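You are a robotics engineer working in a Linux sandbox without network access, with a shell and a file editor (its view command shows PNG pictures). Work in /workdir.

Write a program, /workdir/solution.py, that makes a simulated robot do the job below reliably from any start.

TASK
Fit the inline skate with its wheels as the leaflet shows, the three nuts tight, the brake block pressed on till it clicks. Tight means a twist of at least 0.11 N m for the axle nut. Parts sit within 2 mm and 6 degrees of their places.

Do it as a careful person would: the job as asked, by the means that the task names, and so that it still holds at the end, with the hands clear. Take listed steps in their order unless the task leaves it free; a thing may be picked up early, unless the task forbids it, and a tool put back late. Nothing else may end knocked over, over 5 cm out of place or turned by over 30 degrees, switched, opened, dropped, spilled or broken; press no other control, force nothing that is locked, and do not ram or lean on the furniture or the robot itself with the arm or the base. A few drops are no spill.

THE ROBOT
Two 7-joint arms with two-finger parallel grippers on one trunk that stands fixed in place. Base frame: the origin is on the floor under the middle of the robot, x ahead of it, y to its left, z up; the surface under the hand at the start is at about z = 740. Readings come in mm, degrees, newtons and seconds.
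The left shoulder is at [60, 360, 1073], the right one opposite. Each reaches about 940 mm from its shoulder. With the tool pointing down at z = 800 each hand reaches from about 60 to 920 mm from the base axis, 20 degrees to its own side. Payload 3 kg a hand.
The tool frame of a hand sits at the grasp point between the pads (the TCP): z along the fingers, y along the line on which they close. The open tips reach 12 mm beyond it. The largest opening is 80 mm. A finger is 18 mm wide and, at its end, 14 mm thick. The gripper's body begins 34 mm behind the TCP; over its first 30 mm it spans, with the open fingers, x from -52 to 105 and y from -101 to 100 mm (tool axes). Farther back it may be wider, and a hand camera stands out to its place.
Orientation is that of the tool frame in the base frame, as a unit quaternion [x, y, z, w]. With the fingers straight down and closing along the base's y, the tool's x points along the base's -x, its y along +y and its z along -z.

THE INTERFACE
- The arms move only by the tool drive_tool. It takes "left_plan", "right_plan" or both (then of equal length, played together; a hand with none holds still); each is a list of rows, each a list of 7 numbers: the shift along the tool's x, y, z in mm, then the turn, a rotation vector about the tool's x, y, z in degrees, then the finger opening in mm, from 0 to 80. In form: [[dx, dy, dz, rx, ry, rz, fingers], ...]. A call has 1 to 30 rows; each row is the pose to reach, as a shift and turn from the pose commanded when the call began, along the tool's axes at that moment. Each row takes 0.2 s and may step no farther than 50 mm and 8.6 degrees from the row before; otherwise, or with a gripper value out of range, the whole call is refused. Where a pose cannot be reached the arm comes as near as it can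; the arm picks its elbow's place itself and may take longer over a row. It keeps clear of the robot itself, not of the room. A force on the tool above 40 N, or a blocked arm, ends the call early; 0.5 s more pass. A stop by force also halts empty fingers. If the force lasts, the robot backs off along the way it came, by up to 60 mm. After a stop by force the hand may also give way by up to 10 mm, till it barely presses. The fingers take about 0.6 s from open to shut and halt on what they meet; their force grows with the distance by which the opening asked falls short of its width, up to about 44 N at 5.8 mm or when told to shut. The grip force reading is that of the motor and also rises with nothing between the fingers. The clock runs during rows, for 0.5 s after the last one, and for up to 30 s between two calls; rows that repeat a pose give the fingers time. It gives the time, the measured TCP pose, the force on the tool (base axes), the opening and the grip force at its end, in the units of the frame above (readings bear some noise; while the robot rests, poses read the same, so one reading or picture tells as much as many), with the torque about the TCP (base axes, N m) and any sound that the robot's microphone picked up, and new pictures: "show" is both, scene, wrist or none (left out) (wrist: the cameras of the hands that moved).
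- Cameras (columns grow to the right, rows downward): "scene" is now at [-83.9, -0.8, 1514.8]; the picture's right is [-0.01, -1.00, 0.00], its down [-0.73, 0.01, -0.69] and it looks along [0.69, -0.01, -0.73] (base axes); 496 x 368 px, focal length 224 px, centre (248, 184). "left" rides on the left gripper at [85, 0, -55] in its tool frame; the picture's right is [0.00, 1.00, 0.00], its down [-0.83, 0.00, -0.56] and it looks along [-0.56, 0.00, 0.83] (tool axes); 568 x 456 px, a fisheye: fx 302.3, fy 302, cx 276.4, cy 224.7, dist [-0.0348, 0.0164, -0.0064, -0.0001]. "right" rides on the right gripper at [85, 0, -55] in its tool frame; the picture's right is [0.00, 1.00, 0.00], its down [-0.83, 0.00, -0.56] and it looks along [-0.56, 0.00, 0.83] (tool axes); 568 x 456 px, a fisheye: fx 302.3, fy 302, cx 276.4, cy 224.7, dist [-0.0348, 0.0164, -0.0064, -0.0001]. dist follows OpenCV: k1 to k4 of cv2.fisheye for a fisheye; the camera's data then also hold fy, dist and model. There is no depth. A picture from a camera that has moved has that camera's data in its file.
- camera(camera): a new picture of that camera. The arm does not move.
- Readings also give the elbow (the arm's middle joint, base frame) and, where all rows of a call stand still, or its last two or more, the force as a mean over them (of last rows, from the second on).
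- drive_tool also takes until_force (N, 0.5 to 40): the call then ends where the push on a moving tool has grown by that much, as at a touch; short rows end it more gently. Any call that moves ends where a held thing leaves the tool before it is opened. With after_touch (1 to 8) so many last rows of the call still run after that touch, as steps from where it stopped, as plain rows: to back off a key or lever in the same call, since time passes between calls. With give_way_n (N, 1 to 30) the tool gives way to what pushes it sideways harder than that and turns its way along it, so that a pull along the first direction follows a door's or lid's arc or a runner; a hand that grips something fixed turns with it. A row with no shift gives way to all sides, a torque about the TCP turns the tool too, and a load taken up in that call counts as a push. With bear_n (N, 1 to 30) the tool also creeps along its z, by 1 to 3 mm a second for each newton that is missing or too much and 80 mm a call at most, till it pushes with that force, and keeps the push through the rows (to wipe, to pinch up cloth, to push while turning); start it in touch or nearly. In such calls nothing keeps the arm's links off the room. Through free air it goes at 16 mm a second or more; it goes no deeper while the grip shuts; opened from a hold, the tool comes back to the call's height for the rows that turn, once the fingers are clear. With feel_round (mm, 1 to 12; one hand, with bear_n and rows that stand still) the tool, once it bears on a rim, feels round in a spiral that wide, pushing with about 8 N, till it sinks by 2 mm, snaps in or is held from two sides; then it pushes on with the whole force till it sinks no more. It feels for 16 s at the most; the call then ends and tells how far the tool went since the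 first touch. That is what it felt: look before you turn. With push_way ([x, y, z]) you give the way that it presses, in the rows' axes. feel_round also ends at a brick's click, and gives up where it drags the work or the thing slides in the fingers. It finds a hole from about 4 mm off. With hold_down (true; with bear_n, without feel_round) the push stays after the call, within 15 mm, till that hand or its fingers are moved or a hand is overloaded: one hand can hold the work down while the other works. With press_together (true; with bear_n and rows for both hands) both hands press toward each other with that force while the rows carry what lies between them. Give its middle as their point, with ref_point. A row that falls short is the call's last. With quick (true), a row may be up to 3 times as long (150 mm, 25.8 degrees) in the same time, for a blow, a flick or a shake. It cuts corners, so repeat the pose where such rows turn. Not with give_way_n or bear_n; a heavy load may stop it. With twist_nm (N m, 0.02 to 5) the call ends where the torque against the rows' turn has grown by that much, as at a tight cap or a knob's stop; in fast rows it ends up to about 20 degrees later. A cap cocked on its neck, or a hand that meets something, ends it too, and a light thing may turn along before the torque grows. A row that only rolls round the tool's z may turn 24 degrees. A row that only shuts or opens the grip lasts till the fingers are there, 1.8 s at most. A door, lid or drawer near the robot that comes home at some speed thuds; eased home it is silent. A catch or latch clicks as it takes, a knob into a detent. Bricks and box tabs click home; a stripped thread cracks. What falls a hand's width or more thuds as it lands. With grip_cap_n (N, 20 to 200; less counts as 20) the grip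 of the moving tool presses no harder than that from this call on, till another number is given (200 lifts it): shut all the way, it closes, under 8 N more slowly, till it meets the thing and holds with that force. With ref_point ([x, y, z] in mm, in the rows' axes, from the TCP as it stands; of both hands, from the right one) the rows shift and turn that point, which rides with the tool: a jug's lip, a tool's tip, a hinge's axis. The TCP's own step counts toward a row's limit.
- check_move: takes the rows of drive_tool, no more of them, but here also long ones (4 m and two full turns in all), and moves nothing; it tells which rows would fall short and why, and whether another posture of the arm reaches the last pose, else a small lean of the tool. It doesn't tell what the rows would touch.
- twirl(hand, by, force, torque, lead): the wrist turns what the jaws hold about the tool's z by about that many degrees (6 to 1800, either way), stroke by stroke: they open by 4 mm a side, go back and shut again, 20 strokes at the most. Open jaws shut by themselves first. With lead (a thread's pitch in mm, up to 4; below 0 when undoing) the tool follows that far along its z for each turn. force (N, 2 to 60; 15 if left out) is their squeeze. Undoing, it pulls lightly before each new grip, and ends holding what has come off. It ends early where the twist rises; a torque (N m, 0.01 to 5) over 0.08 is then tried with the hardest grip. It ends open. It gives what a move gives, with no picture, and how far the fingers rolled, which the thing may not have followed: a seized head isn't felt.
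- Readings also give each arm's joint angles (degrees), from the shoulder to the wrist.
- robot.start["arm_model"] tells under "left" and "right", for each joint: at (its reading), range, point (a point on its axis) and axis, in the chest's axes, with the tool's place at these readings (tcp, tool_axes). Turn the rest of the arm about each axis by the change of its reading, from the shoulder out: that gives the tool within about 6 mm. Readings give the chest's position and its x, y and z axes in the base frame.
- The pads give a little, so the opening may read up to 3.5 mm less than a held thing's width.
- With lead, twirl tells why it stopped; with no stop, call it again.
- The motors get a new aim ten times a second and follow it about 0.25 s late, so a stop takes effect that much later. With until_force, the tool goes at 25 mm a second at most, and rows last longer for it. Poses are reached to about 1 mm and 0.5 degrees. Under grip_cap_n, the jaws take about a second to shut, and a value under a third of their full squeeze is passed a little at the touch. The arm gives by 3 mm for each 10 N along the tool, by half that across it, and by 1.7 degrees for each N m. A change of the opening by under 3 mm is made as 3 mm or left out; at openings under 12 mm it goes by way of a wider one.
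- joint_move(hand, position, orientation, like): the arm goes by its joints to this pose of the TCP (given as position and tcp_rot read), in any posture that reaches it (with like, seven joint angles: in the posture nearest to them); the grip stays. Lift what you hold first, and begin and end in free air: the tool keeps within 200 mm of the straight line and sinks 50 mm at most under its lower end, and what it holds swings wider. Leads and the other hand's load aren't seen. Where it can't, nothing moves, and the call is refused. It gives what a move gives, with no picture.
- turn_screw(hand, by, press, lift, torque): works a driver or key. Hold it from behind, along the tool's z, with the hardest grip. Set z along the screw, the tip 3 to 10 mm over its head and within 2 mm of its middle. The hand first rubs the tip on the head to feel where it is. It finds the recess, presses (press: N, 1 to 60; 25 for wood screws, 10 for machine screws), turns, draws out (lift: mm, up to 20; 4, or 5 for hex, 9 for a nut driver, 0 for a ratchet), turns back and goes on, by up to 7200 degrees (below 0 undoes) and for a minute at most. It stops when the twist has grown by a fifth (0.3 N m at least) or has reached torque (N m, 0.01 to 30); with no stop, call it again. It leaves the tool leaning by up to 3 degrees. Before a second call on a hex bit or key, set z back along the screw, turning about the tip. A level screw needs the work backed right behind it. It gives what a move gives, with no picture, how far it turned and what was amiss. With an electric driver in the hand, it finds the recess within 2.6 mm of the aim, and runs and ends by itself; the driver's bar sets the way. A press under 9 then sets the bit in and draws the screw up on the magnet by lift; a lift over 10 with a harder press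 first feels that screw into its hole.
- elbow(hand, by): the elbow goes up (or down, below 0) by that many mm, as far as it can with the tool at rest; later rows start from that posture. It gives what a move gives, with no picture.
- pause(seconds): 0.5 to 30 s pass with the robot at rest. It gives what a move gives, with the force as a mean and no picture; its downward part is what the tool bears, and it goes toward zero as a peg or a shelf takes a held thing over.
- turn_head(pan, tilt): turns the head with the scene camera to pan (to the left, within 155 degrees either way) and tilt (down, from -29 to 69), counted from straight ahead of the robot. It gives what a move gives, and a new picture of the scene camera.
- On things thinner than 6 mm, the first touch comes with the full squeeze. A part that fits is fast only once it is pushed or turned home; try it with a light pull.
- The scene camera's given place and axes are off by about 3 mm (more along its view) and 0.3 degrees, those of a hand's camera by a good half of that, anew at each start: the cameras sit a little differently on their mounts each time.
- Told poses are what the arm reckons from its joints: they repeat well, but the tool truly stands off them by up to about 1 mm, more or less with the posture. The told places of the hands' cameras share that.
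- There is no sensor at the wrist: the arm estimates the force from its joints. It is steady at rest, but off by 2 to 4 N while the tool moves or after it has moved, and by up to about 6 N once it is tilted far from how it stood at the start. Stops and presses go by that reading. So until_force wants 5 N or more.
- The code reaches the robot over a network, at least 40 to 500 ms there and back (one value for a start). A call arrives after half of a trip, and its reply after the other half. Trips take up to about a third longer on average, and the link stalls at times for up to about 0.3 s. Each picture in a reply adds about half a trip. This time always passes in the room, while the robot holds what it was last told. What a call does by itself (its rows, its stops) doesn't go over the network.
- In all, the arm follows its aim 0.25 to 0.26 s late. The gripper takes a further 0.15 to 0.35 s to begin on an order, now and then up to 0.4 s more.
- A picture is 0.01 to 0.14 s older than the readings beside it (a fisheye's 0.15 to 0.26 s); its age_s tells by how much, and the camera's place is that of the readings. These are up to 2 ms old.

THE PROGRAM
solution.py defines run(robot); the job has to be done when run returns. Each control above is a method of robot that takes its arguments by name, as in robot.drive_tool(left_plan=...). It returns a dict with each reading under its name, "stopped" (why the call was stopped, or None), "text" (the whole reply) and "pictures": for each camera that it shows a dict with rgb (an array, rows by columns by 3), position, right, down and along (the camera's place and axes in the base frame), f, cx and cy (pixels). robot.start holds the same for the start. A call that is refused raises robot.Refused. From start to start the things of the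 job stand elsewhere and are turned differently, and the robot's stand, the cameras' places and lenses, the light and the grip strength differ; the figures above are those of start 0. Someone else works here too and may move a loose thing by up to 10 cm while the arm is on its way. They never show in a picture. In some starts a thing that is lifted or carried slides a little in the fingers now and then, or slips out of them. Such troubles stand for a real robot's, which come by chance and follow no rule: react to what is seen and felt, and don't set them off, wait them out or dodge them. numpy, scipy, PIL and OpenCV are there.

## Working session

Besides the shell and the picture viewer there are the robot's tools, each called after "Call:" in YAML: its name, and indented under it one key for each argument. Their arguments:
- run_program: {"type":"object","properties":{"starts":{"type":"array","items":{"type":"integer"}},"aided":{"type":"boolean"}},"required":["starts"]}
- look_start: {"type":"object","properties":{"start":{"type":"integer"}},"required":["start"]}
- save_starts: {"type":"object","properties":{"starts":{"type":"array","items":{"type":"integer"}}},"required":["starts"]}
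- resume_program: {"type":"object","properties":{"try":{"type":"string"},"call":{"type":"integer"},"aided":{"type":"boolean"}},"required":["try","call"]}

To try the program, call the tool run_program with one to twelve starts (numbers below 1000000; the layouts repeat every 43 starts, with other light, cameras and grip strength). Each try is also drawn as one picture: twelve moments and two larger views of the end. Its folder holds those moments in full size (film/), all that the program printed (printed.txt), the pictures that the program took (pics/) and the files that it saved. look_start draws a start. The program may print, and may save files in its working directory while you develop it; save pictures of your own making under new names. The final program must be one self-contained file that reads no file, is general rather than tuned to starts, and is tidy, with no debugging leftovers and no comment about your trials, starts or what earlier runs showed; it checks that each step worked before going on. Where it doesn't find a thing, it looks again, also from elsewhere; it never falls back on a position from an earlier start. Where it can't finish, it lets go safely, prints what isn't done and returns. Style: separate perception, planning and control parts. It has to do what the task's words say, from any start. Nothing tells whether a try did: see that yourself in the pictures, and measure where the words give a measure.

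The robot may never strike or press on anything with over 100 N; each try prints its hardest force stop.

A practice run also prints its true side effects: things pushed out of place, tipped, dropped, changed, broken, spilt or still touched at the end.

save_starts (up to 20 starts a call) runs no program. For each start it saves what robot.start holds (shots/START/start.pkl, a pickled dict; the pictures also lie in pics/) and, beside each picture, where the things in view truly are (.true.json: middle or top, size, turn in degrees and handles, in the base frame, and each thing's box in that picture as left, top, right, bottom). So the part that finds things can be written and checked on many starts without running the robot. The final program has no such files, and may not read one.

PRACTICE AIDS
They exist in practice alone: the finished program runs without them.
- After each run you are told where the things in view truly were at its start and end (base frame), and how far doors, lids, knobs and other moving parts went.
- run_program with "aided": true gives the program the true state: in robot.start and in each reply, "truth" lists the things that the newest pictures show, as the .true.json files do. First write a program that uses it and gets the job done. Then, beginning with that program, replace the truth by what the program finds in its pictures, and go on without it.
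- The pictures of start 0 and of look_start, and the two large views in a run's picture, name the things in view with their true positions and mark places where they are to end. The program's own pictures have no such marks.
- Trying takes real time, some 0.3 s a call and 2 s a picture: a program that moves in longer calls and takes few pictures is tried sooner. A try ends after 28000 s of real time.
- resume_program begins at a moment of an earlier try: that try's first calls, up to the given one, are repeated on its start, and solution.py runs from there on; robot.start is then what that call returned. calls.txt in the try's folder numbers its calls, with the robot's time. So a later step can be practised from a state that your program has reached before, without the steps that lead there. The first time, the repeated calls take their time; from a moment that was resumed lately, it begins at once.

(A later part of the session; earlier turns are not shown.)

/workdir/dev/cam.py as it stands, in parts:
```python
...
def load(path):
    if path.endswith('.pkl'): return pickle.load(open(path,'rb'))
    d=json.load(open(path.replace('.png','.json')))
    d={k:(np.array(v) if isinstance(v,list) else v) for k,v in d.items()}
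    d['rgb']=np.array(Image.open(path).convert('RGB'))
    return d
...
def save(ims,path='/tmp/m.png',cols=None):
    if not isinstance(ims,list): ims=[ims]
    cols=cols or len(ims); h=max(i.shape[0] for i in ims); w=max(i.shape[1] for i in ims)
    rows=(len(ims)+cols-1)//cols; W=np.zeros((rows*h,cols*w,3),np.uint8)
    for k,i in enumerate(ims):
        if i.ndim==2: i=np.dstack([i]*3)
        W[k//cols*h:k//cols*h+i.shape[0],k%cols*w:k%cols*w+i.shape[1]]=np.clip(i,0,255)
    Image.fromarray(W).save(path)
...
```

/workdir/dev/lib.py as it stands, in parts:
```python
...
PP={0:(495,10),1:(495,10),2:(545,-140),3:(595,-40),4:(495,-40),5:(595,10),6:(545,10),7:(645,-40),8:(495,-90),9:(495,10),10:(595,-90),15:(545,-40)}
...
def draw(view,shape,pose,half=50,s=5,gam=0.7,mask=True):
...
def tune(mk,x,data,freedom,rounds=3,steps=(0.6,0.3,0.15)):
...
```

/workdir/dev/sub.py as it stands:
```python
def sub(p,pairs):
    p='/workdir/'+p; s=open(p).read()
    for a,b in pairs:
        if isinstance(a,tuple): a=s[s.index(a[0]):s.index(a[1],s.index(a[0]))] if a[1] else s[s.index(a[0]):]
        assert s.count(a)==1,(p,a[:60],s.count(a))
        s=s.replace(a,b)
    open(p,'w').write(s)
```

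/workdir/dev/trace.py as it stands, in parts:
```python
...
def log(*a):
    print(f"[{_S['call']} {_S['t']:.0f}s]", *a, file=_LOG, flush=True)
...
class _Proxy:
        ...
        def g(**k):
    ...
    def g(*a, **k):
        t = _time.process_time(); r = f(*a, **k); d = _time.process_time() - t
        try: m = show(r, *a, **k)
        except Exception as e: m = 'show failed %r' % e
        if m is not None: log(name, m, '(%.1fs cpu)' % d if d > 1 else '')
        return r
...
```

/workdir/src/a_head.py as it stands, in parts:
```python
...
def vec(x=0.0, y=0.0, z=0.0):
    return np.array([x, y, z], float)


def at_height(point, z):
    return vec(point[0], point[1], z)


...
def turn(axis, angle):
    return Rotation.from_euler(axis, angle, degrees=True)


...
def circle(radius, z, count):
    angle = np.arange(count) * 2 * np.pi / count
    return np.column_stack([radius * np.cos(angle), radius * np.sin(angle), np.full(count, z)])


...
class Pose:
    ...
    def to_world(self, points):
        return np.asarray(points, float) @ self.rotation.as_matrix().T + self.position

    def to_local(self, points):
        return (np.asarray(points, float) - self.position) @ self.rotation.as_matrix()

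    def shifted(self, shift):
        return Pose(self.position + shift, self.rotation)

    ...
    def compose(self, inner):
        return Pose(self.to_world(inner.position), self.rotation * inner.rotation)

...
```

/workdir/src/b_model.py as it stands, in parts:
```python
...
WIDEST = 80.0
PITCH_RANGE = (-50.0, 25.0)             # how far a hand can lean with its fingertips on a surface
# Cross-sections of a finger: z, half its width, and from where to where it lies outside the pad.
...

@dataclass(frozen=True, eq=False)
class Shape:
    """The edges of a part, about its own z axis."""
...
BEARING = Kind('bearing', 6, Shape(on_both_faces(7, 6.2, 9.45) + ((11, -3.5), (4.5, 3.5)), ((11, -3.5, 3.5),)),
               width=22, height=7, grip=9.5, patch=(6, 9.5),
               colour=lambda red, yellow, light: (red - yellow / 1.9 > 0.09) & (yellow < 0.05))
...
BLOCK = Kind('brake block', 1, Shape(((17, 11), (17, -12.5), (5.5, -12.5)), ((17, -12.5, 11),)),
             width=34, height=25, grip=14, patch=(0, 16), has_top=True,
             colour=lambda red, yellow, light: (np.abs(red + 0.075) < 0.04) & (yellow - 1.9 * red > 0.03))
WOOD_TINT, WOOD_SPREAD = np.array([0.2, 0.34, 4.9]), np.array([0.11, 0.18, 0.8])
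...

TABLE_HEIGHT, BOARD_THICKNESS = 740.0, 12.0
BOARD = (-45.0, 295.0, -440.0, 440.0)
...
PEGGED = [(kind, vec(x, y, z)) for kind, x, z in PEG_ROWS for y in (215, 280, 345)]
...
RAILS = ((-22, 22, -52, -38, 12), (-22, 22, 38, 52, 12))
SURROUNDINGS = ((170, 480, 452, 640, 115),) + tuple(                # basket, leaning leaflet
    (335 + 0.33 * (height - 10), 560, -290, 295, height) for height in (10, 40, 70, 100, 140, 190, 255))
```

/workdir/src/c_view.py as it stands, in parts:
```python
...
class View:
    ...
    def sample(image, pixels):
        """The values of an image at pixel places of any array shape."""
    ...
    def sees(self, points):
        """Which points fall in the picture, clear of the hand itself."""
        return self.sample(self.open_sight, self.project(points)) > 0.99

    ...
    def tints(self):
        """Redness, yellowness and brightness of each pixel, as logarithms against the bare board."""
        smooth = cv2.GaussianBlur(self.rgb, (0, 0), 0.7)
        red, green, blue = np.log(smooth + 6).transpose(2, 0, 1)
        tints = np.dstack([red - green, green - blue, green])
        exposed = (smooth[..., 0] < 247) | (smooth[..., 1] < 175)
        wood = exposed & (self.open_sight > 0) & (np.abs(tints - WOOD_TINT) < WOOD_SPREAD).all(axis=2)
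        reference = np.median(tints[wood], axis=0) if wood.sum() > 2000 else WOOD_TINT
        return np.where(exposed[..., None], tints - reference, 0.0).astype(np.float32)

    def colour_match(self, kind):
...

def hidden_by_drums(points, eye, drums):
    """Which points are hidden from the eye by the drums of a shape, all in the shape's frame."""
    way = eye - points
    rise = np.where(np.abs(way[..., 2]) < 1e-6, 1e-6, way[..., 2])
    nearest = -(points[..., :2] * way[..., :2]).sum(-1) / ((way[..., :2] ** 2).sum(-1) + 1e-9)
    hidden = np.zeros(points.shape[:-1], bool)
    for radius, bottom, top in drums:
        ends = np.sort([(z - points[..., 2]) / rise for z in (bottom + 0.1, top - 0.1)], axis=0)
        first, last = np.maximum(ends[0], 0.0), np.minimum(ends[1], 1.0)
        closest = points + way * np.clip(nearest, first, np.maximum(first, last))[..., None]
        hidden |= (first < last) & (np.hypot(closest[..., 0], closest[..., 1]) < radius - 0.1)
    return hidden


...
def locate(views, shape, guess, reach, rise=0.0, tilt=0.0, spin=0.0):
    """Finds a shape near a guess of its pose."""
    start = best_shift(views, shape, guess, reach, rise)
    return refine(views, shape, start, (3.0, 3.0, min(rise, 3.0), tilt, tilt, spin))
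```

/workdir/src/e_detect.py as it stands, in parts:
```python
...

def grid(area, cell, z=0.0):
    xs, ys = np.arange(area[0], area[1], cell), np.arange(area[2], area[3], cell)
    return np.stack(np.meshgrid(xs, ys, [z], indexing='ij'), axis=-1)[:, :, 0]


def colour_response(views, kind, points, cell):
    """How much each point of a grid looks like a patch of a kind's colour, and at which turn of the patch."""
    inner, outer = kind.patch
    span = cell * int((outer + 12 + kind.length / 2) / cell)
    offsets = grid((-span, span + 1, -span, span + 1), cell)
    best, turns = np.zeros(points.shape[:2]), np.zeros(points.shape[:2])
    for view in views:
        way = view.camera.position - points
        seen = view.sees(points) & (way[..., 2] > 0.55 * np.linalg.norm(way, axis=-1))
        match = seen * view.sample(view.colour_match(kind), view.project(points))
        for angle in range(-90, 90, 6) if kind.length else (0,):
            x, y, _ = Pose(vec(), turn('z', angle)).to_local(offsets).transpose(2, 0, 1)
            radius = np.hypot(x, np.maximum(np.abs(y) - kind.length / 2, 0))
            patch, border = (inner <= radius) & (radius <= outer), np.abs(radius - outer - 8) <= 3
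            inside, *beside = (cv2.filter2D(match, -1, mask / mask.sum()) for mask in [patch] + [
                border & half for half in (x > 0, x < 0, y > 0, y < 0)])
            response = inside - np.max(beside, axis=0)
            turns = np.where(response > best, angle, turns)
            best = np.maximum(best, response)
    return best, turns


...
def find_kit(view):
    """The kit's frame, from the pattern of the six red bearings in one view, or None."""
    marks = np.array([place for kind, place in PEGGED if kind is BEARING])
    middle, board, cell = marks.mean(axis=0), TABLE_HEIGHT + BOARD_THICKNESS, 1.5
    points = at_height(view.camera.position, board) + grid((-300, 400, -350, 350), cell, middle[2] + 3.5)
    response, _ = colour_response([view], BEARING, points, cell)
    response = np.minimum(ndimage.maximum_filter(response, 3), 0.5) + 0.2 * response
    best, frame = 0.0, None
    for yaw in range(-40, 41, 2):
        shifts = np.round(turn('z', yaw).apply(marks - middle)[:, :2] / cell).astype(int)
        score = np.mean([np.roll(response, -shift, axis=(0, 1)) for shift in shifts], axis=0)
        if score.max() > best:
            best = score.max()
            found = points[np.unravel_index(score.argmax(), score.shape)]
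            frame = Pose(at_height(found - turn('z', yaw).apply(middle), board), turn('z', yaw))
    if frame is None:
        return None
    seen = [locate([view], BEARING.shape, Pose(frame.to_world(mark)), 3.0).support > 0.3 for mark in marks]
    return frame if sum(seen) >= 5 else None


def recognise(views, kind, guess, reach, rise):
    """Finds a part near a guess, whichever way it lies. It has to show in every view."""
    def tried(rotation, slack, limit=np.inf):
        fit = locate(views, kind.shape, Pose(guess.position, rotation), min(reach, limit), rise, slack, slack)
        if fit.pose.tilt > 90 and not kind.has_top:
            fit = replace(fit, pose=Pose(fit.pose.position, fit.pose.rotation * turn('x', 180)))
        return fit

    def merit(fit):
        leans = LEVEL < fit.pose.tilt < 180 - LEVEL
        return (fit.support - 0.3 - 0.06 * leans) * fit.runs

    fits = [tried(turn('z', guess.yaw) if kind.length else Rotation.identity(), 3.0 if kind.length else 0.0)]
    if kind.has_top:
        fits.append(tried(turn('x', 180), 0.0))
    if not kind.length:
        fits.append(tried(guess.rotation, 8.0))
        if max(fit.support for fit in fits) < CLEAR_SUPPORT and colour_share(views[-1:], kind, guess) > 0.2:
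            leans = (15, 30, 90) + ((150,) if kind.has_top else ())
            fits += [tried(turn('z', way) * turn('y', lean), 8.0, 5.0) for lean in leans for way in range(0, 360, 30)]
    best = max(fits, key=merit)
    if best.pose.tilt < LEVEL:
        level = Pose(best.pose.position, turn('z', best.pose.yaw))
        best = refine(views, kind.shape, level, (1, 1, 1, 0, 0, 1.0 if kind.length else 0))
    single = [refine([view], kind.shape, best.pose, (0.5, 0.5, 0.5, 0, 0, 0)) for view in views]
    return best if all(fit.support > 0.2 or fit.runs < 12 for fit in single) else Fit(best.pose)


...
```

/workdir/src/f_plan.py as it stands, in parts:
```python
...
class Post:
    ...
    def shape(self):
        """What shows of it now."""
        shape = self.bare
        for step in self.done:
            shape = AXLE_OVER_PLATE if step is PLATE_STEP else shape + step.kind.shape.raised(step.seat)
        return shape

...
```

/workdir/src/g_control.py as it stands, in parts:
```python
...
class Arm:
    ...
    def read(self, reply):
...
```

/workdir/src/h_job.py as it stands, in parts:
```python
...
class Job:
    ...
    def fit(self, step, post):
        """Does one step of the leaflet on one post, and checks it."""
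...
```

```bash
cd /workdir; cat > /tmp/e.py <<'E'
exec(open('/workdir/dev/sub.py').read())
sub('src/b_model.py',[
("PITCH_RANGE = (-50.0, 25.0) ","PITCH_RANGE = (-50.0, 32.0) "),
(("SURROUNDINGS = (",None),'''BASKET = ((170, 480, 452, 640, 115),)
# The leaflet leans behind the board. Its frame lies in the middle of its foot, z up along its face.
LEAFLET_WIDTH, LEAFLET_LENGTH = 420.0, 297.0
LEAFLET_CORNERS = [vec(0, y * LEAFLET_WIDTH / 2, z * LEAFLET_LENGTH) for y, z in ((-1, 0), (1, 0), (1, 1), (-1, 1))]
LEAFLET = Shape(lines=tuple(zip(LEAFLET_CORNERS, np.roll(LEAFLET_CORNERS, 1, axis=0))))
LEAFLET_STAND, LEAFLET_PLAY = Pose(vec(345, 0, -BOARD_THICKNESS), turn('y', 25.0)), 140.0
'''),
])
sub('src/c_view.py',[
('''        wood = exposed & (self.open_sight > 0) & (np.abs(tints - WOOD_TINT) < WOOD_SPREAD).all(axis=2)
        reference = np.median(tints[wood], axis=0) if wood.sum() > 2000 else WOOD_TINT
        return np.where(exposed[..., None], tints - reference, 0.0).astype(np.float32)
''','''        below = at_height(self.tool.position, TABLE_HEIGHT) + grid((-150, 150, -150, 150), 6.0)
        pixels = self.project(below[self.sees(below) & (below[..., 0] > TABLE_FRONT)])
        samples = self.sample(np.where(exposed[..., None], tints, 0.0), pixels)
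        wood = samples[(np.abs(samples - WOOD_TINT) < WOOD_SPREAD).all(axis=1)]
        reference = np.median(wood, axis=0) if len(wood) > 60 else WOOD_TINT
        return np.where(exposed[..., None], tints - reference, 0.0).astype(np.float32)
'''),
('''def hidden_by_drums(''','''class HeadView(View):
    """One picture of the head's camera."""

    def __init__(self, picture):
        axes = np.column_stack([picture['right'], picture['down'], picture['along']])
        camera = Pose(np.array(picture['position'], float), Rotation.from_matrix(axes))
        super().__init__({'fy': picture['f'], **picture}, camera, 0.0, Pose(vec()))
        self.open_sight = np.ones(self.rgb.shape[:2], np.float32)

    def project(self, points):
        local = self.camera.to_local(points)
        return self.centre + self.focal * local[..., :2] / local[..., 2:]


def hidden_by_drums('''),
])
sub('src/b_model.py',[("TABLE_HEIGHT, BOARD_THICKNESS = 740.0, 12.0","TABLE_HEIGHT, TABLE_FRONT, BOARD_THICKNESS = 740.0, 450.0, 12.0")])
sub('src/a_head.py',[
("@dataclass(frozen=True, eq=False)\nclass Pose:",'''def grid(area, cell, z=0.0):
    xs, ys = np.arange(area[0], area[1], cell), np.arange(area[2], area[3], cell)
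    return np.stack(np.meshgrid(xs, ys, [z], indexing='ij'), axis=-1)[:, :, 0]


@dataclass(frozen=True, eq=False)
class Pose:'''),
])
sub('src/e_detect.py',[
(("def grid(area","def colour_response"),""),
(("    seen = [locate([view], BEARING.shape","def recognise"),'''
    def supports(place):
        return np.array([locate([view], kind.shape, Pose(place.to_world(mark)), 3.0).support for kind, mark in PEGGED])

    one_peg_off = [frame.shifted(frame.rotation.apply(vec(x, y))) for x, y in ((60, 0), (-60, 0), (0, 65), (0, -65))]
    seen = supports(frame)
    is_best = all(seen.sum() > supports(other).sum() for other in one_peg_off)
    return frame if is_best and np.sum(seen[:len(marks)] > 0.3) >= 5 else None


def find_leaflet(view, kit):
    """The leaflet's frame in a picture of the head's camera, or None."""
    stand = kit.compose(LEAFLET_STAND)
    best = max((locate([view], LEAFLET, Pose(stand.position, turn('z', yaw) * stand.rotation), LEAFLET_PLAY, spin=2.0)
                for yaw in range(-9, 10, 3)), key=lambda fit: fit.support)
    return best.pose if best.support > 0.45 else None


def block_is_reversed(views, pose):
    """Whether the dark hole of the brake block shows at the other end than this pose would have it."""
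    evidence = 0.0
    for view, end in product(views, (-1, 1)):
        middle, face = (pose.to_world(circle(radius, end * BLOCK.height / 2, 12)) for radius in (2.0, 10.0))
        way = view.camera.position - middle[0]
        if end * way @ pose.axis > 0.4 * np.linalg.norm(way) and view.sees(middle).all():
            dark, light = (np.median(view.sample(view.rgb, view.project(ring))) + 6 for ring in (middle, face))
            evidence += end * (np.log(light / dark) - 0.45)
    return evidence > 0


'''),
("            leans = (15, 30, 90) + ((150,) if kind.has_top else ())","            leans = (15, 30) + (() if kind.is_flat else (90,)) + ((150,) if kind.has_top else ())"),
('''    best = max(fits, key=merit)
''','''    best = max(fits, key=merit)
    if kind is BLOCK and block_is_reversed(views, best.pose):
        best = replace(best, pose=Pose(best.pose.position, best.pose.rotation * turn('x', 180)))
'''),
])
E
python3 /tmp/e.py && dev/build.sh trace; cat > /tmp/a.py <<'E'
exec(open('/workdir/dev/lib.py').read())
PP.update({11:(495,-90),19:(495,-90),12:(495,-40),16:(495,-40),17:(495,-40),13:(595,10),18:(545,10),14:(495,-140)})
def mk(W,L,a):
    c=[turn('y',a-25).apply(vec(0,y*W/2,z*L)) for y,z in ((-1,0),(1,0),(1,1),(-1,1))]
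    return Shape(lines=tuple(zip(c,np.roll(c,1,axis=0))))
data=[]
for k in list(range(20))+list(range(43,63)):
    v=HeadView(pickle.load(open(f'/workdir/shots/{k}/start.pkl','rb'))['pictures']['scene'])
    kit=Pose(vec(*PP[k%43],752)); t=time.time()
    stand = kit.compose(LEAFLET_STAND)
    f=max((locate([v], LEAFLET, Pose(stand.position, turn('z', yaw) * stand.rotation), LEAFLET_PLAY, spin=2.0) for yaw in range(-9, 10, 3)), key=lambda fit: fit.support)
    if k<20: print(k,kit.to_local(f.pose.position).round(),round(f.pose.yaw),round(f.support,2),end='; ')
    if f.support>0.4: data.append(([v],f.pose))
print(len(data),time.time()-t)
x,f=tune(mk,dict(W=420,L=297,a=25),data,(9,9,0,0,0,2),steps=(3,1.5,1),rounds=3)
x,f=tune(mk,x,[(d[0],g.pose) for d,g in zip(data,f)],(9,9,0,0,0,2),steps=(3,1.5,1),rounds=3)
E
python3 /tmp/a.py
```

```text
1735 /workdir/solution.py
0 [363. -69. -12.] 6 0.57; 1 [364.  -0. -12.] -4 0.6; 2 [364. -19. -12.] 1 0.54; 3 [355. -70. -12.] 0 0.64; 4 [363.  38. -12.] -6 0.71; 5 [336.  35. -12.] 0 0.67; 6 [345.  22. -12.] 3 0.55; 7 [355.  38. -12.] 2 0.53; 8 [389. -54. -12.] 3 0.58; 9 [364.  38. -12.] 6 0.63; 10 [371. -18. -12.] 0 0.6; 11 [362.  35. -12.] -1 0.6; 12 [376.  30. -12.] 0 0.56; 13 [353.  60. -12.] 1 0.55; 14 [369.   8. -12.] 0 0.55; 15 [369.  73. -12.] 5 0.69; 16 [363.  48. -12.] -4 0.56; 17 [387.  96. -12.] -7 0.59; 18 [337. -61. -12.] 1 0.56; 19 [ 337. -114.  -12.] 3 0.72; 40 0.17411518096923828
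{'W': 422.5, 'L': 297.0, 'a': 26.5} [0.59 0.64 0.56 0.62 0.74 0.68 0.59 0.54 0.58 0.64 0.65 0.64 0.56 0.53 0.61 0.68 0.57 0.61 0.58 0.66 0.55 0.6  0.64 0.7  0.59 0.6  0.54 0.51 0.58 0.61 0.69 0.62 0.62 0.58 0.69 0.61 0.59 0.51 0.65
 0.66]
{'W': 425.0, 'L': 297.0, 'a': 28.0} [0.63 0.69 0.57 0.62 0.75 0.69 0.61 0.56 0.55 0.67 0.68 0.64 0.56 0.51 0.65 0.71 0.6  0.61 0.58 0.66 0.58 0.62 0.64 0.72 0.62 0.62 0.55 0.52 0.62 0.64 0.69 0.64 0.64 0.6  0.68 0.62 0.63 0.51 0.63
 0.67]
```

```bash
cd /workdir; cat > /tmp/a.py <<'E'
exec(open('/workdir/dev/lib.py').read())
PP.update({11:(495,-90),19:(495,-90),12:(495,-40),16:(495,-40),17:(495,-40),13:(595,10),18:(545,10),14:(495,-140)})
def mk(W,L,a):
    c=[turn('y',a-25).apply(vec(0,y*W/2,z*L)) for y,z in ((-1,0),(1,0),(1,1),(-1,1))]
    return Shape(lines=tuple(zip(c,np.roll(c,1,axis=0))))
VS=[(k,HeadView(pickle.load(open(f'/workdir/shots/{k}/start.pkl','rb'))['pictures']['scene']),Pose(vec(*PP[k%43],752))) for k in range(20)]
def fit(v,kit,sh):
    stand = kit.compose(LEAFLET_STAND)
    return max((locate([v], sh, Pose(stand.position, turn('z', yaw) * stand.rotation), LEAFLET_PLAY, spin=2.0) for yaw in range(-9, 10, 3)), key=lambda fit: fit.support)
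best=(0,)
for W,L,a in product((425,432),(300,315,330,345),(25,30,35)):
    s=np.mean([fit(v,kit,mk(W,L,a)).support for k,v,kit in VS[::2]]); print((W,L,a),round(s,2),end=' ')
    best=max(best,(s,W,L,a))
sh=mk(*best[1:]); data=[([v],fit(v,kit,sh).pose) for k,v,kit in VS]
x,f=tune(mk,dict(zip('WLa',best[1:])),data,(9,9,0,0,0,2),steps=(2,1,1),rounds=3)
sh=mk(**x)
cam.save([draw(v,replace(sh,rings=((0.1,140),)),g.pose,half=55,s=3,gam=1,mask=False) for (k,v,kit),g in list(zip(VS,f))[8:20:1]][1::2],cols=3)
print([(k,kit.to_local(g.pose.position).round()[:2].tolist(),round(g.pose.yaw)) for (k,v,kit),g in zip(VS,f)])
E
python3 /tmp/a.py
```

```text
(425, 300, 25) 0.6 (425, 300, 30) 0.6 (425, 300, 35) 0.58 (425, 315, 25) 0.52 (425, 315, 30) 0.53 (425, 315, 35) 0.57 (425, 330, 25) 0.49 (425, 330, 30) 0.51 (425, 330, 35) 0.53 (425, 345, 25) 0.51 (425, 345, 30) 0.53 (425, 345, 35) 0.53 (432, 300, 25) 0.56 (432, 300, 30) 0.61 (432, 300, 35) 0.64 (432, 315, 25) 0.5 (432, 315, 30) 0.52 (432, 315, 35) 0.55 (432, 330, 25) 0.48 (432, 330, 30) 0.51 (432, 330, 35) 0.52 (432, 345, 25) 0.5 (432, 345, 30) 0.52 (432, 345, 35) 0.52 {'W': 434, 'L': 300, 'a': 35} [0.68 0.79 0.65 0.67 0.77 0.66 0.63 0.65 0.59 0.7  0.8  0.64 0.57 0.63 0.7  0.77 0.62 0.63 0.68 0.69]
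[(0, [366.0, -75.0], 5), (1, [369.0, -1.0], -4), (2, [367.0, -22.0], 0), (3, [368.0, -77.0], 2), (4, [369.0, 39.0], -5), (5, [342.0, 38.0], -1), (6, [351.0, 25.0], 3), (7, [366.0, 37.0], 2), (8, [391.0, -60.0], 3), (9, [368.0, 33.0], 7), (10, [379.0, -23.0], 0), (11, [364.0, 35.0], -1), (12, [377.0, 34.0], 0), (13, [367.0, 67.0], -1), (14, [369.0, 2.0], 2), (15, [375.0, 73.0], 5), (16, [363.0, 47.0], -3), (17, [389.0, 106.0], -7), (18, [353.0, -69.0], 4), (19, [363.0, -118.0], 2)]
```

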